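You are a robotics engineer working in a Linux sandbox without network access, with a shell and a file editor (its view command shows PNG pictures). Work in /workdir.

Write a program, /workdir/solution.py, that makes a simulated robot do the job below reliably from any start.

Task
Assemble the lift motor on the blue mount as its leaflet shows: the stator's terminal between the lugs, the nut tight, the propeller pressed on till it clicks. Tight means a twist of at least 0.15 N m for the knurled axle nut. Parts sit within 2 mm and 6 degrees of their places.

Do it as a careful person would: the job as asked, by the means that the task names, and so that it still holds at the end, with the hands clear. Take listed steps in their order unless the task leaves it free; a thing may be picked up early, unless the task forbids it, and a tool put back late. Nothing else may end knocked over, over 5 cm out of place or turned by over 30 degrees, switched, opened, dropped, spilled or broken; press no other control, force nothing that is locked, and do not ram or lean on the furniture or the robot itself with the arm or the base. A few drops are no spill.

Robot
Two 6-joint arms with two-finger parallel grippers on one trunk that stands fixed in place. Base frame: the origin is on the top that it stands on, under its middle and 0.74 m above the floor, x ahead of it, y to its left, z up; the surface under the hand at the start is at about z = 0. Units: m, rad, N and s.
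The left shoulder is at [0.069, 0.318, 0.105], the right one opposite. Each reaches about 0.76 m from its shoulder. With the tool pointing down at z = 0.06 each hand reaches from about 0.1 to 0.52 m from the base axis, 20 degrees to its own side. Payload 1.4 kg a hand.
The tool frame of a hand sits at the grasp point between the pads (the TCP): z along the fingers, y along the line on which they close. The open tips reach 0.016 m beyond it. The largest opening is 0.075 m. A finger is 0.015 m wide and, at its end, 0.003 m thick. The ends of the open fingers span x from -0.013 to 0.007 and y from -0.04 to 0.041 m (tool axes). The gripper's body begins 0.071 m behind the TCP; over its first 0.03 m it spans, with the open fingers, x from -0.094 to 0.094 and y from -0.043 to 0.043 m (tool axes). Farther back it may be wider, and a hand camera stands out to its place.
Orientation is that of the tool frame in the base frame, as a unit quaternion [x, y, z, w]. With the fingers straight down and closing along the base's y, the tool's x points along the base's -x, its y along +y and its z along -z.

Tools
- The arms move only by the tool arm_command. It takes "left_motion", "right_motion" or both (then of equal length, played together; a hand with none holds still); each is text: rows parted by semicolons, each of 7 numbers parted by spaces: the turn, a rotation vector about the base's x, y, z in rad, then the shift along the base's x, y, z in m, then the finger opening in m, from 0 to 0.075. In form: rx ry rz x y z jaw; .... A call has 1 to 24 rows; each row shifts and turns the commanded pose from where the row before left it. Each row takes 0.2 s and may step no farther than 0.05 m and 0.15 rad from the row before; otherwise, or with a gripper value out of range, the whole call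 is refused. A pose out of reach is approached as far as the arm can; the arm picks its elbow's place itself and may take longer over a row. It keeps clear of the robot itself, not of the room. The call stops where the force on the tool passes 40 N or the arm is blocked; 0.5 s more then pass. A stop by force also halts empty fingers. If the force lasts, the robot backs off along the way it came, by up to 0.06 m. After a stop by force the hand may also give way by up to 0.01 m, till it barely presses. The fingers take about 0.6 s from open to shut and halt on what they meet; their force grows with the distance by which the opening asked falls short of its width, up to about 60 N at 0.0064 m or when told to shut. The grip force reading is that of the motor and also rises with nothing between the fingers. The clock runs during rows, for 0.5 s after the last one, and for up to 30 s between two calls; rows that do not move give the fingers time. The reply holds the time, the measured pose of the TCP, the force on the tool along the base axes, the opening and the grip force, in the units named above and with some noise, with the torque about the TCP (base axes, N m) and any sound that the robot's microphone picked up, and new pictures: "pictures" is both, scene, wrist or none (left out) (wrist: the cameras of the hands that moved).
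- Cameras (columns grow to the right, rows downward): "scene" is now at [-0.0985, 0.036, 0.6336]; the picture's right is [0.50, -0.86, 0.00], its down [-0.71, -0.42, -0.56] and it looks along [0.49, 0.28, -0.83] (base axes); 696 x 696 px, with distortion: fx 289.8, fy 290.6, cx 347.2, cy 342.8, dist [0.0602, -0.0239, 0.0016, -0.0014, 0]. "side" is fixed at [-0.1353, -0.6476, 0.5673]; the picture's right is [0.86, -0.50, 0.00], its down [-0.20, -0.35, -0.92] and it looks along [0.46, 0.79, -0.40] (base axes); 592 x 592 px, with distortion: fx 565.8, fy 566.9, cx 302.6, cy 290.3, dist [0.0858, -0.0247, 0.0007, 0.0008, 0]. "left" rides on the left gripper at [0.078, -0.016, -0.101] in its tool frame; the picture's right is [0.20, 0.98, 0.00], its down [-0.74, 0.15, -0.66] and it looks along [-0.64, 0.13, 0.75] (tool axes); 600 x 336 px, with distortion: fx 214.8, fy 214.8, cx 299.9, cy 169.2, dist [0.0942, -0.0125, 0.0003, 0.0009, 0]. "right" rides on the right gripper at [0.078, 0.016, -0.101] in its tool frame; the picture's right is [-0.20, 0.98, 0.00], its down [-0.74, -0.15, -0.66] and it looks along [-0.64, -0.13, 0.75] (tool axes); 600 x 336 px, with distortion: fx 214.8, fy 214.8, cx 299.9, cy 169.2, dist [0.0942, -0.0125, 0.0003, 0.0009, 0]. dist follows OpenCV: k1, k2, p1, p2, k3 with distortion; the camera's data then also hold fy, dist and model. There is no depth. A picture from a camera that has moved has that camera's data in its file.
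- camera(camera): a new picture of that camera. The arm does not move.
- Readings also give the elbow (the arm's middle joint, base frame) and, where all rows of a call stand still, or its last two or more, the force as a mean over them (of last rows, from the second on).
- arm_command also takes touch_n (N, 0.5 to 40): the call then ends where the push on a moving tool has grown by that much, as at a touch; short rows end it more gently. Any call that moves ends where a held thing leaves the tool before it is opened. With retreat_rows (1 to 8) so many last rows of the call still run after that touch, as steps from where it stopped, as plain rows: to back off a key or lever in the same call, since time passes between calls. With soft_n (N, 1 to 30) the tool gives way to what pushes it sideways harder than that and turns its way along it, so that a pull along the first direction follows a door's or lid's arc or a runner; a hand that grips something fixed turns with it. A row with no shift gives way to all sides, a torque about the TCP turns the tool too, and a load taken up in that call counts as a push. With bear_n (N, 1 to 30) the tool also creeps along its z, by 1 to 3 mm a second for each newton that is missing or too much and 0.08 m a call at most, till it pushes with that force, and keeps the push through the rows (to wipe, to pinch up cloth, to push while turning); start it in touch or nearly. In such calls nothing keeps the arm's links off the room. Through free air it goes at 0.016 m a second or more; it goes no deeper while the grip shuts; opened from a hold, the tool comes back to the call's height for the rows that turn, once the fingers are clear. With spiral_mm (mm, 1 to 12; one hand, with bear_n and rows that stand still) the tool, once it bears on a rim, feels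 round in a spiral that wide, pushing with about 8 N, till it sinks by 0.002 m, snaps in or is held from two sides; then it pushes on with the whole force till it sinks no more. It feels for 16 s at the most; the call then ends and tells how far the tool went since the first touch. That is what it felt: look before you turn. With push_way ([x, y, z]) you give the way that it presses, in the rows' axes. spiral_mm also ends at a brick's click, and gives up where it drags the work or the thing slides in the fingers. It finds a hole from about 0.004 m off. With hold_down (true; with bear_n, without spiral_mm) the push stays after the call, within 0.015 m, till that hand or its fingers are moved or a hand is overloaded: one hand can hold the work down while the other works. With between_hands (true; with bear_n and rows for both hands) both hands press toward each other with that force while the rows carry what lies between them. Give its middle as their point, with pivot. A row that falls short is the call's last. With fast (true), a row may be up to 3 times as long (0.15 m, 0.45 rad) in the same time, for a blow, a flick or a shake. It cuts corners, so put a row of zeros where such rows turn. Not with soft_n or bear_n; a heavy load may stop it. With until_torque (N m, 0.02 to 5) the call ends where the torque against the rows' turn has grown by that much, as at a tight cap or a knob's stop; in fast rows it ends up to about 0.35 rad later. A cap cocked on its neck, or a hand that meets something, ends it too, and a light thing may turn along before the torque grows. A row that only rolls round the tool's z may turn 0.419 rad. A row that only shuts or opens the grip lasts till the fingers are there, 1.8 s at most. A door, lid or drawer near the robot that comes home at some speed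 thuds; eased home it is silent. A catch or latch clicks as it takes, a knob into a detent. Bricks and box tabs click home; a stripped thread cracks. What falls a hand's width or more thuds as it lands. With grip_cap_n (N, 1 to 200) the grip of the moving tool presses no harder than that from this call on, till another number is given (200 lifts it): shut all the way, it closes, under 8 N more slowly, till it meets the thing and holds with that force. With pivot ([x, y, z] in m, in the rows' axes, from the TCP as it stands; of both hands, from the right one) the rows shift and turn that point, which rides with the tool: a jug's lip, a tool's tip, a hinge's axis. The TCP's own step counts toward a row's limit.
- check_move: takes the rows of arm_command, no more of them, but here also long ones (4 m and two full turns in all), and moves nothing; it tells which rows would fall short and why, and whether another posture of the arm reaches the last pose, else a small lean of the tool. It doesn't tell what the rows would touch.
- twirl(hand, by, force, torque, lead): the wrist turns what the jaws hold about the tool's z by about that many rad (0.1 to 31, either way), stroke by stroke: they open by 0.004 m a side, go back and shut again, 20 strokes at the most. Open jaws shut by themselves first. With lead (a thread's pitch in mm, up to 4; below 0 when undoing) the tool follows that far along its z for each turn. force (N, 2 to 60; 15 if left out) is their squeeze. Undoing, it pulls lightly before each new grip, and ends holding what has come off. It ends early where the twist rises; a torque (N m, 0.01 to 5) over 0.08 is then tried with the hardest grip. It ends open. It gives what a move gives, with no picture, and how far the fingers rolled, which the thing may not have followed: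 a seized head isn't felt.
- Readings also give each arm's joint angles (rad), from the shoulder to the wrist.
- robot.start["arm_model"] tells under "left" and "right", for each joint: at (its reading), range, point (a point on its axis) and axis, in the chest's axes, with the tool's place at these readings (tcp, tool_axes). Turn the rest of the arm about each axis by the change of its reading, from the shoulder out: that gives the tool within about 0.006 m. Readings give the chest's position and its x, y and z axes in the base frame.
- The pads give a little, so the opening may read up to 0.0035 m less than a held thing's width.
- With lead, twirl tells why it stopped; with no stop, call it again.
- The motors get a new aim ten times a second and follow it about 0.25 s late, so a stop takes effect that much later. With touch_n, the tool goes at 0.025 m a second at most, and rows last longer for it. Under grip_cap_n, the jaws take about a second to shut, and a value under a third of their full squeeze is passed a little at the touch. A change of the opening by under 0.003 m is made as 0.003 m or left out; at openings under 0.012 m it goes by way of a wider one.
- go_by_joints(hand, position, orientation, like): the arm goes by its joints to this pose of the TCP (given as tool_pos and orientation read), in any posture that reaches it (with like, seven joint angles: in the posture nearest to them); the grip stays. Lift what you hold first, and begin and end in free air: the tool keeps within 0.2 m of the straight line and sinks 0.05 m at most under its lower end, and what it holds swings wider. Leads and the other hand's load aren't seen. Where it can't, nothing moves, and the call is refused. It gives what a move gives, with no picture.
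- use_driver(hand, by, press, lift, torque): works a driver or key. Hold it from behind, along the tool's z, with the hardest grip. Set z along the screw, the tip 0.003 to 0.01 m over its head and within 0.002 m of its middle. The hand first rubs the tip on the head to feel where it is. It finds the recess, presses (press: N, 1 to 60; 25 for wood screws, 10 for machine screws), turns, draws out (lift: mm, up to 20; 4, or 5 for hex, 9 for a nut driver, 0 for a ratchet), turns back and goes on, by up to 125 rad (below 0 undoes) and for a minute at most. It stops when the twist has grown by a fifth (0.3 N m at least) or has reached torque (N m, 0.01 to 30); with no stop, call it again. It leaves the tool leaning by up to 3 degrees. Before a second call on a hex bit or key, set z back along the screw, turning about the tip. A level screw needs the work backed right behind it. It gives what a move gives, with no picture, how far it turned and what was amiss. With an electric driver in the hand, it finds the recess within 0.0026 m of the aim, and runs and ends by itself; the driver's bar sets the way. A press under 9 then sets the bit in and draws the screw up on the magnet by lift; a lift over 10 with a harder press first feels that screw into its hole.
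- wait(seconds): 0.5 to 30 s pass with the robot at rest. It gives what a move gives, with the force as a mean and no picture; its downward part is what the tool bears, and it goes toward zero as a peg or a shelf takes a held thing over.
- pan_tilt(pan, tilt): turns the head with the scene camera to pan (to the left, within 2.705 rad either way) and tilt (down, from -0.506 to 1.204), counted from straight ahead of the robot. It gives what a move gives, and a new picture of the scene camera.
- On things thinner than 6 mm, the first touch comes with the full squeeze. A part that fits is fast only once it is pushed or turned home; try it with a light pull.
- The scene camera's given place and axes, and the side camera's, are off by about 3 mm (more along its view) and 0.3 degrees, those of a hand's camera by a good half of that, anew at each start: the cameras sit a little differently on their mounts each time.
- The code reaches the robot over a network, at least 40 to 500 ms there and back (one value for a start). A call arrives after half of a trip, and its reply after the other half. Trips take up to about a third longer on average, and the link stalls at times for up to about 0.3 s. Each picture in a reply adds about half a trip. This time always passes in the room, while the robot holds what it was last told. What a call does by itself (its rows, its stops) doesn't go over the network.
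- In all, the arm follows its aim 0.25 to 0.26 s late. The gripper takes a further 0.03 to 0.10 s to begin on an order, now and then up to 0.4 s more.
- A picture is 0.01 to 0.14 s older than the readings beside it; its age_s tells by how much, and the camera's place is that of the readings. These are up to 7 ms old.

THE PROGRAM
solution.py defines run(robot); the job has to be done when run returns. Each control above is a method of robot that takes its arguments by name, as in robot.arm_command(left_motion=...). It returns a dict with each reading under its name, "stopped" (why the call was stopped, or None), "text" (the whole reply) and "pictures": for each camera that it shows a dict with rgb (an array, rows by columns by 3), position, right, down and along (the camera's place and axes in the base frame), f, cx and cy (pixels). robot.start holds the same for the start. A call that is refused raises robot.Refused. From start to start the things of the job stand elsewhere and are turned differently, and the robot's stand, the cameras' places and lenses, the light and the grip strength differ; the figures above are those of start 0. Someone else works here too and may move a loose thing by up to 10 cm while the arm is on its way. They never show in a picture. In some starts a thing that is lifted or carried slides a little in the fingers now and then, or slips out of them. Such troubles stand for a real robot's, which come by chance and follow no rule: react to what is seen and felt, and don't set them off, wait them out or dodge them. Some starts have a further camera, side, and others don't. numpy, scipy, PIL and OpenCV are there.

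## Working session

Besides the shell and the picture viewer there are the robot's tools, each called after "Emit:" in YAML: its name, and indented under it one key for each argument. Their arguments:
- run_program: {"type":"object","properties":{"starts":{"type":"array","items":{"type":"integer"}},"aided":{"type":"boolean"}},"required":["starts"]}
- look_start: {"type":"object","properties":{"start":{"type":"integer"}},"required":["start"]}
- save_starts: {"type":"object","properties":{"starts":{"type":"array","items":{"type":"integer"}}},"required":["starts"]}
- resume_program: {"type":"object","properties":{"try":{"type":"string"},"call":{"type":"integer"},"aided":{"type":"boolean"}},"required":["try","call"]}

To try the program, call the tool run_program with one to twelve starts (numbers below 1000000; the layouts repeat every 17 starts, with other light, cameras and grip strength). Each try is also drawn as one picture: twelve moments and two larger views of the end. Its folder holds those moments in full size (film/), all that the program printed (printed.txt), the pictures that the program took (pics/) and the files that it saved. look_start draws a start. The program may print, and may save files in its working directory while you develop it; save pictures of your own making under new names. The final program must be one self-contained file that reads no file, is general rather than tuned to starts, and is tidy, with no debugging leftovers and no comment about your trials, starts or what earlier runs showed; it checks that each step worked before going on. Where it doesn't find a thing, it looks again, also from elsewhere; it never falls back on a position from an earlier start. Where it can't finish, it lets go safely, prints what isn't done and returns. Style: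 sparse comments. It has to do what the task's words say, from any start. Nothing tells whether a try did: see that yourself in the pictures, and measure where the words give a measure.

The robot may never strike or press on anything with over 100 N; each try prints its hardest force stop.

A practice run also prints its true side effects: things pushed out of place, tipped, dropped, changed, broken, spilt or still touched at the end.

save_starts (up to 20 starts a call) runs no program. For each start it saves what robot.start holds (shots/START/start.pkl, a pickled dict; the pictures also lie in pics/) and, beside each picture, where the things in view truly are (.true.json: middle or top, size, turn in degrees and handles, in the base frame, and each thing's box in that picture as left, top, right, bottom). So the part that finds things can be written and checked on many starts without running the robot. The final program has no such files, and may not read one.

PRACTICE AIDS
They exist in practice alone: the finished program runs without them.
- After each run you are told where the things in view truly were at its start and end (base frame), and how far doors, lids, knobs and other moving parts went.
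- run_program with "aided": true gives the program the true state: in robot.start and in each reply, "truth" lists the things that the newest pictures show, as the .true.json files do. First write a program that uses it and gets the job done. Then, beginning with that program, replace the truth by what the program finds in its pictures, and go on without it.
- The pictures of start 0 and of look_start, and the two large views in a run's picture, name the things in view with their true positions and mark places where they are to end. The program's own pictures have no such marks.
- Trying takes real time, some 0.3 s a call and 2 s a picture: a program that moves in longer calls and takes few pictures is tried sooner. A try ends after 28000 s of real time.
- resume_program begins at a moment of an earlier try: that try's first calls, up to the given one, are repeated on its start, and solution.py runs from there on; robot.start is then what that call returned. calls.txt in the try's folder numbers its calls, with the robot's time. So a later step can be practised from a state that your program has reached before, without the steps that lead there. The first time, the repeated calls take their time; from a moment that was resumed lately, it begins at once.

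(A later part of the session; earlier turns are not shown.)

View /workdir/pics/a.png

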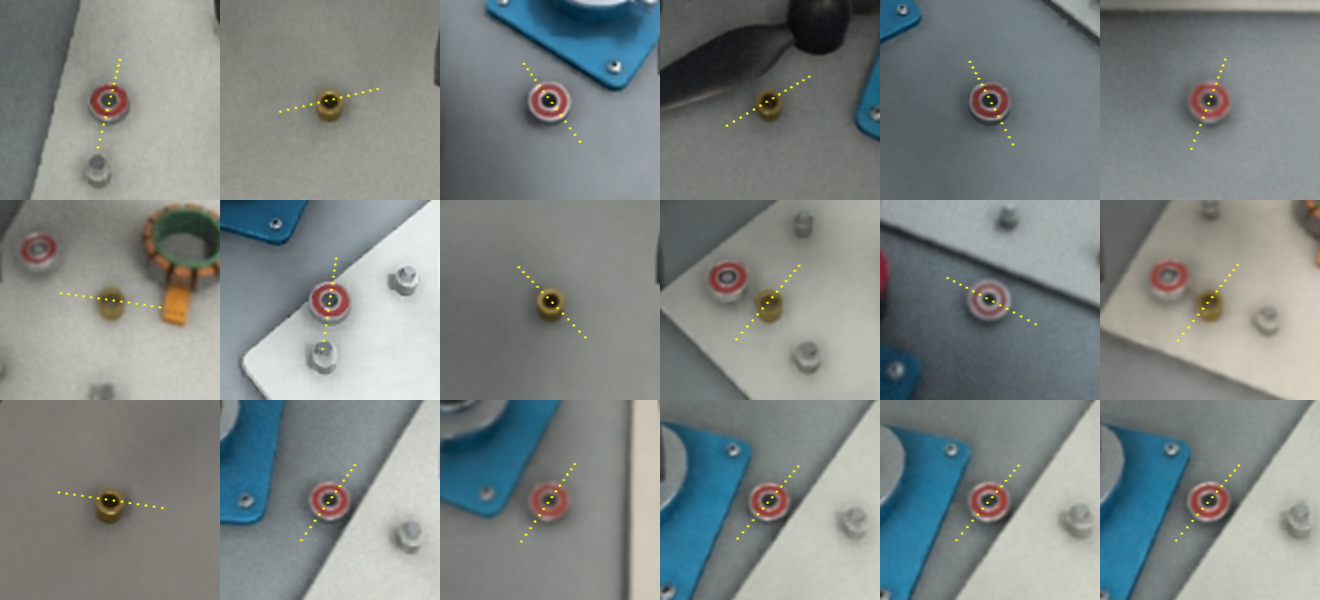

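```bash
cd /workdir/dev; wc -l p*.py; cat p6b_fall.py
```

```text
  176 p1_core.py
  221 p2_arm.py
  149 p3_vis.py
   29 p4_cal.py
  178 p5_part.py
  103 p6_spot.py
  157 p6b_fall.py
  180 p7_plan.py
  782 p8_job.py
   13 plot.py
 1988 total


SHINE, PALE, STEEL, IRON, BLACK, HOLLOW = [(level,) * 3 for level in (1.3, 1.05, 0.75, 0.6, 0.28, 0.1)]
SEAL, BRASS, BORE, GLINT = (0.8, 0.35, 0.35), (0.8, 0.63, 0.27), (0.45, 0.35, 0.12), (1.6, 1.35, 0.65)
RED, COPPER, ORANGE = (0.75, 0.12, 0.2), (0.9, 0.55, 0.33), (1.2, 0.75, 0.22)
GREEN, SHADE = (0.4, 0.65, 0.45), (0.24, 0.36, 0.28)
# Each part from top to bottom as coloured pieces, each the hull of circles given by radius and depth in mm.
BODIES = {
    "bearing": [(BLACK, 4, 0), (STEEL, 5.8, 0), (SEAL, 9.3, 0), (STEEL, 11, 0, 11, 7), (SEAL, 9.3, 7), (STEEL, 5.8, 7),
                (BLACK, 4, 7)],
    "spacer": [(BORE, 4.2, 0), (BRASS, 6.9, 0, 6.9, 10), (BORE, 4.2, 10)],
    "stator": [(SHADE, 17, 0), (GREEN, 20, 0), (COPPER, 24, 1, 24.5, 3), (IRON, 25, 3, 25, 15),
               (COPPER, 24.5, 15, 24, 17.5), (GREEN, 20, 17, 20, 22), (SHADE, 17, 22)],
    "bell": [(STEEL, 9, 0), (RED, 14, 0, 29, 5, 29, 9), (BLACK, 29, 9, 29, 28), (RED, 24, 23)],
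    "nut": [(BLACK, 3.9, 0), (SHINE, 12.6, 0), (STEEL, 12.6, 0, 12.6, 12), (SHINE, 12.6, 12), (STEEL, 7.3, 12),
            (PALE, 6, 12, 6, 19), (SHINE, 6, 19), (BLACK, 3.9, 19)],
    "propeller": [(BLACK, 1, 0, 10, 4, 15, 9, 18, 16, 18.7, 22, 18.7, 40), (HOLLOW, 15.5, 40)],
}
TERMINAL = np.array([(out, aside, depth) for out in (19, 41) for aside in (-6, 6) for depth in (18, 22)]) / 1000
AXES = [flat(angle) * np.sin(tilt) + UP * np.cos(tilt)
        for tilt, count in ((0, 1), (0.45, 8), (0.91, 14), (np.pi / 2, 18), (1.9, 14), (2.7, 8), (np.pi, 1))
        for angle in np.arange(count) * 2 * np.pi / count]


def bench_colours(view, known):
    """The bench from above. What this view doesn't show stays as it was known."""
    uv = view.project(np.dstack([BENCH, np.full(BENCH.shape[:2], 0.012)]))
    colours = cv2.remap(tint(view, "any"), uv.astype(np.float32), None, cv2.INTER_LINEAR)
    return np.where(view.shows(uv)[..., None], colours, known)


def relief(colours, radius):
    """How much a thing of this radius stands out from its surroundings. NaN where the bench is unseen."""
    seen = np.isfinite(colours).astype(np.float32)
    inner, outer = (blur(np.nan_to_num(colours), sigma) / (blur(seen, sigma) + 1e-3)
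                    for sigma in np.array([0.33, 1.5]) * radius / CELL)
    return norm(inner - outer + 0 * colours, axis=-1)


def free_room(colours):
    """How far each place is from anything but bare bench."""
    return cv2.distanceTransform(np.uint8(relief(colours, 0.012) < 0.06), cv2.DIST_L2, 5) * CELL


def unevenness(view, shape, place, heading):
    """How patchy the ground looks where the fingers would come down beside a part."""
    along = np.outer([1, -1], shape.radius + np.linspace(0.005, 0.018, 6)).reshape(-1, 1, 1)
    across = np.linspace(-0.008, 0.008, 5)[:, None]
    uv = view.project(place.top + flat(heading + np.pi / 2) * along + flat(heading) * across)
    shown = view.shows(uv)
    colours = sample(tint(view, "any"), uv)[shown]
    return 0.1 * (1 - shown.mean()) + (norm(colours.std(0)) if shown.any() else 0)


def spot_neighbours(colours):
    """The wooden boards that carry other people's parts, as upright cylinders."""
    r, g, b = np.moveaxis(np.nan_to_num(colours), 2, 0)
    wood = np.uint8((r - g > 0.04) & (g - b > 0.08) & (r - g < 1.5 * (g - b)))
    _, labels, sizes, _ = cv2.connectedComponentsWithStats(cv2.dilate(wood, np.ones((3, 3))))
    for label in np.flatnonzero(sizes[1:, cv2.CC_STAT_AREA] * CELL ** 2 > 0.004) + 1:
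        cv2.fillConvexPoly(wood, cv2.convexHull(cv2.findNonZero(np.uint8(labels == label))), 2)
    inside = cv2.erode(wood, np.ones((17, 17)))[::10, ::10] == 2
    return [[x, y, 0.02, 0.07] for x, y in BENCH[::10, ::10][inside]]


def novelty(before, now, shape):
    """How clearly something of the part's size has turned up at each place."""
    new = np.nan_to_num(np.fmin(relief(now - before, shape.radius), relief(now, shape.radius)))
    return blur(new, shape.radius / CELL / 3)


def spot_changes(new, near):
    """The likeliest places for a part that fell near a point."""
    score = new / (1 + (norm(BENCH - near[:2], axis=-1) / 0.15) ** 2)
    return [Place(np.r_[BENCH[i, j], 0.022]) for _, i, j in peaks(score, 0.05, 12)]


def traits(rgb):
    """Edges, whichever side is the brighter, and colours but for the mount's blue."""
    dx, dy = (cv2.Sobel(np.log(rgb + 0.15), -1, *order, scale=0.125) for order in ((1, 0), (0, 1)))
    strength = (dx * dx + dy * dy).mean(2) + 0.01
    r, g, b = np.moveaxis(rgb, 2, 0)
    level = (r + g + b) / 3
    r, b = np.where((r < g) & (g < b), g, [r, b])
    return {"square": blur((dx * dx - dy * dy).mean(2) / strength, 1),
            "oblique": blur((2 * dx * dy).mean(2) / strength, 1),
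            "red": 1.5 * (r - g) / (level + 0.2), "yellow": 1.5 * (g - b) / (level + 0.2),
            "dark": np.maximum(0.7 - 1.3 * level, 0)}


def circle(axis):
    return flat(np.arange(24) * np.pi / 12) @ np.linalg.svd(axis[None])[2][[1, 2, 0]]


def paint(view, shape, middle, axis, way, half):
    """A small picture of the part, centred on its middle."""
    picture, ring, pieces = np.ones((2 * half + 1, 2 * half + 1, 3), np.float32), circle(axis), []
    for colour, *circles in BODIES[shape.name]:
        radii, depths = np.reshape(circles, (-1, 2, 1, 1)).swapaxes(0, 1) / 1000
        pieces.append((colour, ring * radii - axis * depths))
    if shape is STATOR and way is not None:
        pieces.append((ORANGE, TERMINAL @ [way, np.cross(axis, way), -axis]))
    top, corner = middle + axis * shape.height / 2, view.project(middle) - half
    for colour, points in pieces[::-1 if (view.t - middle) @ axis > 0 else 1]:
        uv = view.project(top + points).reshape(-1, 2) - corner
        cv2.fillConvexPoly(picture, cv2.convexHull((uv * 16).astype(np.int32)), colour, shift=4)
    sight = (view.t - middle) / norm(view.t - middle)
    if shape in (NUT, SPACER):
        # Glints run along the side.
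        lit = ring[::2][ring[::2] @ sight > 0.1] if shape is NUT else [ring[(ring @ (sight + UP / 2)).argmax()]]
        for side in lit:
            ends = top + side * (shape.radius - 0.001) - np.outer([0.001, min(0.011, shape.height - 0.001)], axis)
            ends = (view.project(ends) - corner).round().astype(int).tolist()
            cv2.line(picture, *ends, SHINE if shape is NUT else GLINT)
    return picture


def match_pose(views, shape, middle, poses, reach):
    """The likeliest of the poses near a place, as (score, middle, axis, way)."""
    steps = np.linspace(-reach, reach, 29)
    grid = middle + np.stack(np.meshgrid(steps, steps, np.linspace(-0.008, 0.008, 9)), -1).reshape(-1, 3)
    # A part is likelier to stand or lie than to lean.
    scores = np.outer([-0.02 * np.sqrt(abs(axis[2]) * norm(axis[:2]) * 2) for axis, _ in poses], np.ones(len(grid)))
    weights = np.array([view.shows(view.project(grid)) for view in views]) + 0.15
    for view, weight in zip(views, weights / weights.sum(0)):
        scale = 1.2 * view.K[0, 0] / max((middle - view.t) @ view.R[:, 2], 0.1)
        half = int(scale * np.hypot(TERMINAL.max() if shape is STATOR else shape.radius, shape.height / 2)) + 5
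        wide, centre = half + int(scale * (reach + 0.008)), view.project(middle)
        seen = traits(blur(cv2.getRectSubPix(tint(view, "rgb"), (2 * wide + 1,) * 2, tuple(centre)), 0.8))
        uv = view.project(grid) - centre + wide
        for score, pose in zip(scores, poses):
            picture = paint(view, shape, middle, *pose, half)
            window = cv2.dilate(np.uint8(picture[..., 1] != 1), np.ones((7, 7)))
            fit = match(seen, traits(blur(picture, 1.0)), window)
            score += sample(0.7 * cv2.dilate(fit, np.ones((3, 3))) + 0.3 * fit, uv) * weight
    i, j = np.unravel_index(scores.argmax(), scores.shape)
    return scores[i, j], grid[j], *poses[i]


def how_it_lies(views, shape, middle):
    """The pose of a part that may have tipped over, as (score, middle, axis, way)."""
    if shape is PROPELLER:
        # It can only roll round its blades.
        seen = [pair for view in views for pair in spot(view, shape, norm(BENCH - middle[:2], axis=-1) < 0.05)]
        if not seen:
            return 0, middle, UP, None
        way = max(seen, key=lambda pair: pair[0])[1].way
        poses = [(rot(way * angle) @ UP, way) for angle in np.radians(np.arange(0, 360, 10))]
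        return match_pose(views, shape, middle, poses, 0.028)
    _, middle, axis, _ = match_pose(views, shape, middle, [(axis, None) for axis in AXES], 0.028)
    sides, turns = np.linalg.svd(axis[None])[2][1:], np.linspace(-0.26, 0.26, 5)
    poses = [(UP, None)] + [(rot([a, b] @ sides) @ axis, None) for a in turns for b in turns]
    score, middle, axis, _ = match_pose(views, shape, middle, poses, 0.01)
    if shape is STATOR:
        # Its terminal tells its bottom from its top.
        return match_pose(views, shape, middle, list(itertools.product((axis, -axis), circle(axis))), 0.01)
    return score, middle, axis, None
```

```bash
cd /workdir/dev; cat p7_plan.py
```

```text
class Step:
    """How a part is fitted. Heights are those of its foot above the bench.

    score, share, likeness: how well it has to match when sought, when seen close up, and after a fall.
    depth: how far below its top the fingertips go.
    entry: where it meets what guides it. release: where it is let go. seat: where it ends.
    """

    def __init__(self, shape, score, share, likeness, depth, entry, release, seat):
        self.shape, self.score, self.share, self.likeness = shape, score, share, likeness
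        self.depth, self.entry, self.release, self.seat = depth, entry, release, seat
        self.top = seat + shape.height
        self.opening = min(2 * shape.radius + 0.024, OPEN)

    def grasp(self, place, R):
        """The TCP for holding the part with the tool's axes R."""
        depth = self.depth
        if place.top[2] - self.shape.height < 0.013:
            depth = min(depth, self.shape.height - 0.0017)
        return place.top - place.axis * (depth - 0.004) - R @ [0.001, 0, 0.012]


STEPS = [
    Step(BEARING, 0.82, 0.55, 0.48, 0.008, Mount.TIP, 0.047, 0.035),
    Step(SPACER, 0.78, 0.55, 0.62, 0.008, Mount.TIP, 0.047, 0.042),
    Step(BEARING, 0.82, 0.55, 0.48, 0.008, Mount.TIP, 0.054, 0.052),
    Step(STATOR, 0.60, 0.40, 0.47, 0.013, 0.0365, 0.030, 0.030),
    Step(BELL, 0.82, 0.55, 0.60, 0.017, 0.058, 0.036, 0.0365),
    Step(NUT, 0.58, 0.35, 0.38, 0.009, Mount.TIP, 0.0668, 0.060),
    Step(PROPELLER, 0.72, 0.35, 0.58, 0.034, 0.079, 0.061, 0.059),
]
REVERSIBLE = (BEARING, SPACER)
PITCHES = (0.03, 0.15, 0.25, 0.35, 0.47)
ROLLS = np.linspace(-1.8, 1.8, 19)


def footprint(shape, place):
    """A part as upright cylinders: x, y, radius, height."""
    cylinders = [[*place.top[:2], shape.radius, place.top[2] + 0.004]]
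    if shape is PROPELLER:
        for along in np.arange(-0.125, 0.13, 0.025):
            cylinders.append([*(place.top + place.way * along)[:2], 0.016, place.top[2] - 0.02])
    return cylinders


class Planner:
    """Chooses how the hand is turned, so that it reaches and stays clear of things."""

    def __init__(self, arm, mount, done, obstacles, chance):
        self.arm, self.mount, self.chance = arm, mount, chance
        self.obstacles = np.array([[*arm.base[:2], 0.06, 0.3], [0, 0, 0.045, 0.7]] + obstacles)
        x, y, _ = mount.centre
        self.motor = np.array([[x, y, 0.004, Mount.TIP], [x, y, Mount.FLANGE_R, 0.033],
                               [*(mount.centre - flat(mount.yaw) * 0.034)[:2], 0.012, 0.037]]
                              + [[*screw[:2], 0.005, screw[2]] for screw in mount.screws()]
                              + [[x, y, step.shape.radius, step.top] for step in done])

    def cost(self, p, R, gap, rise):
        roll = wrap(heading_of(R) - self.arm.outward(p))
        if abs(roll) > 1.9:
            return np.inf
        margin = flat(self.arm.outward(p)) * 0.006
        q = self.arm.solve(p + margin + UP * rise, R)
        if q is None or self.arm.solve(p - margin, R, q) is None:
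            return np.inf
        hand = hand_points(gap)
        points = p + hand @ R.T
        if points[hand[:, 2] < -0.03, 2].min() < 0.01:
            return np.inf
        on_motor = norm((p - self.mount.centre)[:2]) < 0.012
        cylinders = self.obstacles if on_motor else np.r_[self.obstacles, self.motor]
        beside = norm(points[:, None, :2] - cylinders[:, :2], axis=2) - cylinders[:, 2]
        room = np.maximum(beside, points[:, 2:] - cylinders[:, 3]).min(0)
        # The leaflet stands behind the work and leans away from it.
        wrist = self.arm.chain.links(q)[3][3:] + [0.05, 0, 0]
        overhang = max((np.r_[points, wrist] @ [1, 0, -0.5]).max() - self.mount.centre[0] - 0.11, 0)
        failed = sum(norm(p - point) < 0.03 and norm(R - axes) < 0.4 for point, axes in self.arm.missed)
        crowding = (np.maximum(1 - room / 0.012, 0) ** 2).sum()
        return 3 * crowding + 30 * overhang + 0.3 * roll ** 2 + 1.5 * failed + self.chance()

    def vantage(self, point, height, rolls):
        """A pose from which the camera looks down at a point."""
        options, offset = [], (point - self.mount.centre) * [1, 1, 0]
        for pitch in PITCHES + (0.6,):
            for heading in self.arm.outward(point) + rolls:
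                p, R = np.r_[point[:2], height] - flat(heading) * 0.03, attitude(heading, pitch)
                p[0] = min(p[0], self.mount.centre[0] + 0.1)
                behind_motor = max(flat(heading) @ offset / 0.04 + 0.3, 0) * (norm(offset) < 0.07)
                options.append((2 * pitch + behind_motor + self.cost(p, R, OPEN, 0), p, R))
        cost, p, R = min(options, key=lambda option: option[0])
        return (p, R) if cost < np.inf else None

    def transfer(self, step, found):
        """The tool's axes for taking the part and its heading over the axle, or None."""
        seated = Place(self.mount.centre + UP * (step.entry + step.shape.height))

        @functools.cache
        def take(heading, pitch):
            R = tilted(found.axis) @ attitude(heading, pitch)
            return self.cost(step.grasp(found, R), R, step.opening, step.depth + 0.012)

        @functools.cache
        def put(heading, pitch):
            R = attitude(heading, pitch)
            return self.cost(step.grasp(seated, R), R, step.opening, 0.012)

        lugs = self.mount.yaw + np.pi
        if step.shape is STATOR:
            pairs = [(bearing_of(found.way) + turn, lugs + turn) for turn in np.arange(12) * np.pi / 6]
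        elif step.shape is PROPELLER:
            pairs = [(bearing_of(found.way) + turn + one, lugs + turn + other)
                     for turn in (-0.5, 0.5) for one in (0, np.pi) for other in (0, np.pi)]
        else:
            pairs = [(self.arm.outward(found.top) + one, self.arm.outward(seated.top) + other)
                     for one in ROLLS for other in ROLLS]
        cost, pitch, first, second = min((4 * pitch + take(first, pitch) + put(second, pitch), pitch, first, second)
                                         for pitch in PITCHES for first, second in pairs)
        note("plan", self.arm.side, cost, pitch, wrap(first - self.arm.outward(found.top)), wrap(second - self.arm.outward(seated.top)))
        return (tilted(found.axis) @ attitude(first, pitch), second) if cost < np.inf else None

    def free_spots(self, room):
        """Bare places near the mount, where the hand has play."""
        off = np.abs(norm(BENCH - self.arm.base[:2], axis=-1) - 0.29)
        x, y = np.moveaxis(BENCH - self.mount.centre[:2], 2, 0)
        usable = (off < 0.07) & (BENCH[..., 0] > 0.16) & (norm(BENCH, axis=-1) > 0.2) & (x < 0.09) & (abs(y) < 0.3)
        score, spots = (np.minimum(room, 0.08) + 0.01 - 0.1 * off) * usable, []
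        for _ in range(6):
            spots.append(np.r_[BENCH.reshape(-1, 2)[score.argmax()], 0])
            score *= norm(BENCH - spots[-1][:2], axis=-1) > 0.04
        return spots

    def overturn(self, step, middle, axis, way, room):
        """Poses for taking a tipped part across a level diameter, and for setting it down more upright."""
        shape, outward, inverted = step.shape, self.arm.outward, axis[2] < -0.8
        headings = bearing_of(np.cross(way, UP) if shape is PROPELLER else axis) + np.array([0, np.pi])
        if abs(axis[2]) > 0.8 and shape is not PROPELLER:
            headings = np.r_[headings, outward(middle) + ROLLS[::2]]
        terminal = way if shape is STATOR else np.zeros(3)

        def option(point, heading, pitch):
            R = attitude(heading, pitch)
            p = point - R @ [-0.001, 0, 0.006]
            return self.cost(p, R, step.opening, 0.025), pitch, p, R

        def crowding(points, margin):
            gaps = sample(room, (points[:, 1::-1] - BENCH[0, 0, ::-1]) / CELL)
            return np.maximum(1 - gaps / margin, 0).max()

        def leaning(angle):
            """Turned too little, a part falls back. Let go at a middling lean, the top-heavy nut tumbles over."""
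            angle = abs(wrap(angle, np.pi if shape in REVERSIBLE else 2 * np.pi))
            return 6 * max(angle, 0.1) + 2 * (angle > 2) + 4 * (shape is NUT and 0.35 < angle < 0.8)

        takes, puts, pitches = [], [], np.linspace(-0.88, 0.88, 17)
        for heading in headings[np.abs(wrap(headings - outward(middle))) < 1.7]:
            for pitch in pitches:
                lean = wrap(np.arctan2(-axis @ flat(heading), axis[2]) - pitch)
                # The spinner is held on that side of the blades from which the fingers come.
                along = {NUT: 0.003, PROPELLER: 0.005 if abs(lean) < 1.7 else -0.019}.get(shape, 0)
                cost, _, p, R = option(middle + axis * along, heading, pitch)
                cost += 6 * (abs(axis @ R[:, 1]) + (shape is PROPELLER and 1.45 < abs(lean) < 2.4))
                takes.append((cost + 12 * (terminal @ R[:, 1]) ** 2, lean, terminal @ R, (p, R)))
        height = shape.radius if inverted else max(shape.height / 2 + 0.004, 0.011)
        for spot in self.free_spots(room):
            for heading in outward(spot) + np.array([-1.6, -1.3, 1.3, 1.6]):
                span = np.outer(np.linspace(-0.14, 0.14, 15), flat(heading + np.pi / 2)) * (shape is PROPELLER)
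                crowd = 8 * crowding(spot[None], shape.radius + 0.035) + 5 * crowding(spot + span, 0.025)
                options = [option(spot + UP * height, heading, pitch) for pitch in pitches]
                # It may take a second turn, for which the hand has to lean both ways there.
                crowd += min(options[3][0] + options[-3][0], 10) * (0.5 if axis[2] < 0.5 else 0)
                for cost, pitch, p, R in options:
                    puts.append((cost + crowd + crowding(p + HAND @ R.T, 0.02), pitch, (p, R)))
        # The stator mustn't be set down on its terminal.
        plans = [(first + second + leaning(lean + pitch) + 10 * (put[1][2] @ tail < -0.4), take, put)
                 for first, lean, tail, take in takes for second, pitch, put in puts]
        cost, take, put = min(plans, key=lambda plan: plan[0], default=(np.inf, None, None))
        note("overturn", self.arm.side, cost, *[(p, round(wrap(heading_of(R) - outward(p)), 2), round(np.arcsin(R[:, 2] @ flat(heading_of(R))), 2))[i] for p, R in ((take, put) if take else ()) for i in range(3)])
        return (take, put) if cost < np.inf else None
```

```bash
cd /workdir/dev; sed -n 1,400p p8_job.py
```

```text
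class Job:
    PARKED = {"left": 0.95, "right": -0.35}

    def __init__(self, robot):
        self.robot = robot
        self.arms = self.left, self.right = Arm(robot, "left"), Arm(robot, "right")
        reach = np.min([norm(BENCH - arm.base[:2], axis=-1) for arm in self.arms], 0)
        self.allowed = (reach > 0.08) & (reach < 0.56) & (BENCH[..., 0] > 0.03)
        self.arm, self.mount = self.left, None
        self.done, self.things, self.pegs, self.visited = [], {}, [], []
        self.bench, self.before, self.fallen = np.full((*BENCH.shape[:2], 3), np.nan, np.float32), {}, set()
        self.held = self.taken = self.heading = self.last_seen = None
        self.felt = False
        self.tries, self.random = 0, np.random.default_rng(0)

    @property
    def step(self):
        return STEPS[len(self.done)]

    @property
    def stack_top(self):
        return max([Mount.TIP] + [step.top for step in self.done])

    @property
    def unsure(self):
        """Whether only a touch can tell how deep the held part sits in the fingers."""
        return self.step.shape is NUT and not self.felt

    @property
    def clicked(self):
        return self.step.shape is PROPELLER and any(arm.sounds & {"snap", "click"} for arm in self.arms)

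    # Moving

    def check_hold(self):
        if self.held and self.arm.gap < 2 * self.step.shape.radius - 0.007:
            self.last_seen, self.held = self.held.moved(*self.arm.pose()), None
            self.fallen.add(self.step.shape)
            raise Mishap("it slipped out of the fingers")

    def move(self, arm, p, R, **options):
        smooth = arm.move(p, R, **options)
        self.check_hold()
        if norm(arm.pose()[0] - p) > (0.03 if smooth else 0.012) and options.get("rest", 1):
            arm.missed.append((p, R))
            raise Mishap(f"something held up the {arm.side} arm")

    def foot(self):
        """The middle of the held part's underside, in tool axes."""
        return self.held.top - self.held.axis * self.step.shape.height

    def cruising_height(self, arm):
        if self.held and arm is self.arm:
            return self.stack_top + 0.016 + max(self.foot()[2], 0.014)
        return self.stack_top + 0.045

    def rise(self, arm):
        p, R = arm.pose()
        if p[2] < self.cruising_height(arm) - 0.007:
            self.move(arm, np.r_[p[:2], self.cruising_height(arm)], R, step=0.015)

    def travel(self, arm, p, R):
        """Up, across and down."""
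        height = self.cruising_height(arm)
        if norm((arm.pose()[0] - p)[:2]) > 0.02:
            self.rise(arm)
            if p[2] < height - 0.007:
                self.move(arm, np.r_[p[:2], height], R)
        self.move(arm, p, R, rest=2)

    def park(self, arm, angle=None):
        angle = self.PARKED[arm.side] if angle is None else angle
        if arm is self.left:
            # A wall stands to the left of the work.
            room = max(self.robot.start["left_tool_pos"][1], self.mount.centre[1] + 0.42 if self.mount else 0)
            angle = min(angle, np.arcsin(np.clip((room - arm.base[1]) / 0.27, 0, 1)))
        p = arm.base + flat(angle) * 0.27 + UP * 0.15
        if norm(arm.pose()[0] - p) > 0.03:
            self.travel(arm, p, attitude(angle, 0.08))

    def clear_away(self):
        for arm in self.arms:
            self.park(arm)

    def use(self, arm):
        self.park(self.right if arm is self.left else self.left)
        self.arm = arm
        if not arm.sightings:
            self.calibrate(arm)

    def planner(self, arm, target):
        obstacles = self.pegs + spot_neighbours(self.bench)
        for shape in {step.shape for step in STEPS[len(self.done) + 1:]}:
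            for place in self.things.get(shape, []):
                obstacles += footprint(shape, place)
        obstacles = [one for one in obstacles if norm(one[:2] - target.top[:2]) > 0.015]
        return Planner(arm, self.mount, self.done, obstacles, lambda: 0.4 * self.tries * self.random.random())

    # Looking

    def hide_stack(self, view):
        ring = flat(np.linspace(0, 6, 16))
        for step in self.done:
            rim = self.mount.centre + ring * (step.shape.radius + 0.002)
            view.hide(np.r_[rim + UP * step.seat, rim + UP * step.top])
        return view

    def scene(self):
        view = View(self.robot.camera(camera="scene")["pictures"]["scene"])
        cube = np.array([(x, y, z) for x in (-1, 1) for y in (-1, 1) for z in (-1, 1)]) * 0.028
        for arm in self.arms:
            p, R, axes, joints = arm.chain.links(arm.q)
            view.hide(p + hand_points(arm.gap) @ R.T)
            for one, other in zip(joints, joints[1:]):
                view.hide(np.r_[one + cube, other + cube])
            # The forearm rises from the elbow on a wide bracket.
            crest = np.cross(axes[2], joints[3] - joints[2]) * 0.25
            elbow = joints[2] + 1.3 * cube
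            view.hide(np.r_[elbow, elbow + crest * np.sign(crest[2]), joints[3] + cube])
        self.bench = bench_colours(self.hide_stack(view), self.bench)
        for step in STEPS[len(self.done) + 1:]:
            places = [place for score, place in spot(view, step.shape, self.allowed) if score > step.score]
            if places:
                self.things[step.shape] = places
        return view

    def overviews(self):
        """Pictures of the bench, each with less in the way or from somewhere else."""
        yield self.scene()
        self.clear_away()
        yield self.scene()
        self.park(self.left, -0.6)
        yield self.scene()
        self.park(self.left)
        for pan in (-0.2, 0.45):
            self.robot.pan_tilt(pan=pan, tilt=1.0)
            yield self.scene()
        for arm, angles in ((self.left, (0.9, 0.1, -0.7)), (self.right, (0.9, 0.2))):
            for angle in angles:
                self.park(self.right if arm is self.left else self.left)
                self.park(arm, angle)
                yield self.hide_stack(arm.look())

    def find_mount(self):
        best = 0.55
        for count, view in enumerate(self.overviews()):
            score, mount = spot_mount(view, self.allowed)
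            note("mount", score, mount and mount.centre, mount and mount.yaw)
            if score > best:
                best, self.mount = score, mount
            if best > 0.78 or self.mount and count > 1:
                offsets = BENCH - self.mount.centre[:2]
                self.allowed &= (norm(offsets, axis=-1) < 0.42) & (offsets[..., 0] < 0.19)
                return
        raise Trouble("the blue mount isn't in sight")

    def calibrate(self, arm):
        """Learn the arm's errors from views of the mount."""
        outward, views = arm.outward(self.mount.centre), []
        arm.jaw = OPEN
        for roll, pitch in ((0, 0.05), (1.2, 0.1), (-1.2, 0.1), (0, 0.3), (0.6, 0.15), (-0.6, 0.15)):
            p = self.mount.centre + flat(outward + roll) * 0.015 + UP * (self.stack_top + 0.052)
            self.travel(arm, p, attitude(outward + roll, pitch))
            views.append(arm.look())
            if len(views) < 4:
                continue
            seat_camera(arm, views)
            arm.sightings, arm.errors = [], np.zeros(12)
            for view in views:
                doubt = (0.005, 0.02) if arm.sightings else (0.015, 0.08)
                if self.mount.track(arm.mask(view), *doubt):
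                    arm.learn(view, self.mount.tip, view.weight)
            note("cal", arm.side, [v.support for v in views], arm.errors, arm.lens_shift)
            if len(arm.sightings) >= 4:
                return
        if len(arm.sightings) < 2:
            arm.sightings = []
            raise Mishap(f"the {arm.side} hand's camera doesn't make out the mount")

    def sight(self):
        """A hand view whose pose is measured against the mount."""
        view = self.arm.look()
        if not (self.mount.track(view, 0.004, 0.015) or self.mount.track(self.arm.mask(view), 0.01, 0.05)):
            raise Mishap("the mount isn't in sight")
        return view

    def by_reach(self, point):
        able = [arm for arm in self.arms if norm(self.mount.centre - arm.base) < 0.53]
        if not able:
            raise Trouble("the mount is out of reach")
        return sorted(able, key=lambda arm: norm(point - arm.base))

    def hover(self, guess, rolls):
        """A hand view of a place from a safe height, or None if it is out of reach."""
        arm = self.by_reach(guess.top)[0]
        pose = self.planner(arm, guess).vantage(guess.top, self.stack_top + 0.045, rolls)
        if pose is None:
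            return None
        self.use(arm)
        arm.jaw = OPEN
        self.travel(arm, *pose)
        return self.hide_stack(arm.look())

    def rolled(self, view):
        """Two more views of the same place, with the wrist rolled either way."""
        for roll in (0.8, -0.8):
            q = np.r_[view.q[:5], np.clip(view.q[5] + roll, -1.9, 1.9)]
            self.arm.follow(np.linspace(self.arm.q, q, 13)[1:], rest=2)
            yield self.hide_stack(self.arm.look())

    def inspect(self, guess):
        """Look for the part round a place. After a fall it can lie at any height, so the guess itself comes first."""
        step = self.step
        for rolls in (ROLLS[::2], np.array([1.0, 1.4]), np.array([-1.0, -1.4])):
            view = self.hover(guess, rolls)
            if view is None:
                continue
            near = self.allowed & (norm(BENCH - guess.top[:2], axis=-1) < 0.16)
            places = [(1, guess)] * (step.shape in self.fallen) + spot(view, step.shape, near)[:3]
            for score, place in places:
                found, share = step.shape.locate(view, place, 0.006, 12)
                note("inspect", score, share, found.top, found.way, true(step.shape, found))
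                if score > step.score - 0.1 and share > step.share * 0.8:
                    break
            else:
                # A glint can spoil one view of it.
                if places and places[0][0] > step.score - 0.12:
                    continue
                return None
            if step.shape is NUT:
                return self.triangulate(view, found)
            if step.shape is not STATOR or found.way is not None:
                return found
            guess = found
        return None

    def triangulate(self, view, found):
        """The nut's outline hardly tells its distance: cross several lines of sight."""
        lines = [(view.t, found.top)]
        for other in self.rolled(view):
            seen, share = NUT.locate(other, found, 0.003, 14)
            if share > self.step.share * 0.8:
                lines.append((other.t, seen.top))
        if len(lines) < 2:
            return None
        across = [np.eye(3) - np.outer(top - eye, top - eye) / norm(top - eye) ** 2 for eye, top in lines]
        top = np.linalg.solve(sum(across), sum(part @ eye for part, (eye, _) in zip(across, lines)))
        note("tri", len(lines), top)
        return Place(top) if norm(top - found.top) < 0.022 else None

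    def changes(self):
        return novelty(self.before[self.step.shape], self.bench, self.step.shape) * self.allowed

    def guesses(self, untried):
        """Where the part may be: the likely places of each overview, and the doubtful ones last."""
        step, doubtful, last = self.step, [], self.last_seen
        if step.shape in self.fallen:
            self.clear_away()
        elif last:
            yield last
        for view in self.overviews():
            if step.shape in self.fallen:
                changes = spot_changes(self.changes(), last.top if last else self.mount.centre)
                yield from itertools.islice(filter(untried, changes), 2)
                yield from [last] if last else []
            for score, place in spot(view, step.shape, self.allowed):
                if score > step.score:
                    yield place
                elif score > step.score - 0.14:
                    doubtful.append((score, place))
        yield from [place for _, place in sorted(doubtful, key=lambda pair: -pair[0])[:8]]

    def find(self):
        def untried(place):
            """New in this search, and no letdown in several before it."""
            now, ever = (sum(norm(place.top[:2] - other[:2]) < 0.02 for other in places)
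                         for places in (tried, self.visited))
            return now == 0 and ever < 3

        tried = spot_neighbours(self.bench)
        for guess in filter(untried, self.guesses(untried)):
            tried.append(guess.top)
            self.visited.append(guess.top)
            if self.step.shape in self.fallen:
                guess = self.stand_up(guess)
            found = guess and self.inspect(guess)
            if found:
                return found
        self.visited = []
        raise Mishap("it isn't in sight")

    def over_axle(self, place):
        return norm((place.top - self.mount.centre)[:2]) < 0.006

    def on_axle(self, view, guess):
        """The part as it sits on the axle, or None."""
        shape, best = self.step.shape, (None, self.step.share * 0.6)
        if self.step.top < Mount.TIP:
            rim = self.mount.centre + flat(np.linspace(0, 6, 12)) * 0.0045
            view.hide(np.r_[rim + UP * self.step.top, rim + UP * Mount.TIP])
        for rise in (0, 0.008, 0.018):
            top = self.mount.centre + UP * (guess.top[2] + rise)
            found, share = shape.fit(view, Place(top, UP, guess.way), [0.0003, 0.0003, 0.005], 0.01, 4)
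            note("axle", share, found.top - self.mount.centre, found.way, true(shape, found))
            possible = norm((found.top - top)[:2]) < 0.002 and found.top[2] > self.step.top - 0.0045
            if possible and share > best[1] + 0.1 * bool(best[0]):
                best = (found, share)
        return best[0]

    def measure(self, guess, reach):
        """The part under the open hand, and the TCP as the same picture has it."""
        step, shape, arm = self.step, self.step.shape, self.arm
        if self.over_axle(guess):
            view = self.sight()
            found = self.on_axle(view, guess)
            if found:
                return found, arm.tool(view)[0]
            if shape is not STATOR:
                raise Mishap("it isn't on the axle")
        view = arm.look()
        found, share = shape.locate(view, guess, 0.0003 if shape is NUT else 0.008, reach)
        if shape is STATOR and shape in self.fallen:
            # It may lean on something.
            found, share = shape.fit(view, found, [0.01, 0.01, 0.008], 0.15, reach)
        note("measure", share, found.top, found.axis[:2], found.way, true(shape, found))
        if share < step.share:
            raise Mishap("it isn't where it was")
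        return found, arm.pose(view.q)[0]

    def regard(self, view):
        """Bring the held part's place in the fingers up to date."""
        self.check_hold()
        shape, (p, R) = self.step.shape, self.arm.tool(view)
        guess, fits = self.held.moved(p, R), []
        spreads = ([0.002, 0.001, 0.0001 if self.felt else 0.0007], [0.005, 0.002, 0.005])
        if shape.plain:
            spreads = ([0.001, 0.0002 if shape is SPACER else 0.001, 0.0001], [0.001, 0.0005, 0.005])
        for spread, tilt, reach in zip(spreads, (0.01 if shape.plain else 0.02, 0.15), (3, 14)):
            fits.append(shape.fit(view, guess, R @ np.diag(spread) ** 2 @ R.T, tilt, reach))
        slid = fits[1][1] > fits[0][1] + 0.2 and norm(fits[1][0].top - fits[0][0].top) > 0.0015
        note(" held", fits[0][1], fits[0][0].within(p, R).top, fits[0][0].within(p, R).axis[:2], fits[1][1], fits[1][0].within(p, R).top, "SLID" * int(slid))
        found, share = fits[int(slid)]
        if share > 0.15:
            self.held = found.within(p, R)
            self.felt &= not slid
        if shape is BEARING:
            self.arm.middle = self.held.top[1]

    # Handling

    def settle(self, found, R, lift, slack, reach=8):
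        """Set the open fingers `lift` above their hold on the part. Returns its place, the TCP and the miss."""
        step, arm, miss = self.step, self.arm, UP
        for count in range(8):
            found, p = self.measure(found, 8 if count else reach)
            self.last_seen = found
            last, miss, ease = miss, step.grasp(found, R) + found.axis * lift - p, min(count, 5)
            note(" miss", miss)
            low, high = (-0.008, 0.008) if lift else (-0.002 - step.depth * ease / 20, 0.002 + ease / 3000)
            if norm(miss[:2]) < slack * (1 + ease / 4) and low < miss[2] < high:
                return found, p, miss
            if norm(miss - last) < 0.3 * norm(last) and miss[2] < 0.001 and not self.over_axle(found):
                # The fingertips stand on something.
                if miss[2] < -0.006:
                    break
                arm.nudge(arm.pose()[0], miss * [1, 1, 0] + UP * 0.004)
            elif norm(miss) > 0.007:
                self.move(arm, arm.pose()[0] + miss, R, step=0.01, rest=2)
            else:
                arm.nudge(arm.pose()[0], miss)
        self.pegs += [[*(p + R @ finger[0])[:2], 0.003, p[2] - 0.008] for finger in fingers(arm.gap)]
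        raise Mishap("the fingers don't get round it")

    def straddle(self, guess, R):
        """Bring the open fingers down round the part. Returns its place, also in tool axes."""
        step, arm = self.step, self.arm
        arm.jaw, lift = step.opening, step.depth + 0.012
        self.travel(arm, step.grasp(guess, R) + guess.axis * lift, R)
        found, _, miss = self.settle(guess, R, lift, 0.003, 18)
        R = tilted(found.axis) @ tilted(guess.axis).T @ R
        self.move(arm, arm.pose()[0] + miss - found.axis * lift, R, step=0.01, rest=2)
        found, p, _ = self.settle(found, R, 0, 0.0015)
        return found, found.within(p, arm.pose()[1])

    def grips(self):
        return abs(self.arm.gap - 2 * self.step.shape.radius + 0.0015) < 0.0027

    def take(self, found):
        step, shape = self.step, self.step.shape
        self.last_seen = found
        for arm in self.by_reach(found.top):
            plan = self.planner(arm, found).transfer(step, found)
            if plan:
                break
        else:
            raise Mishap("neither hand reaches it")
        self.use(arm)
        R, self.heading = plan
```

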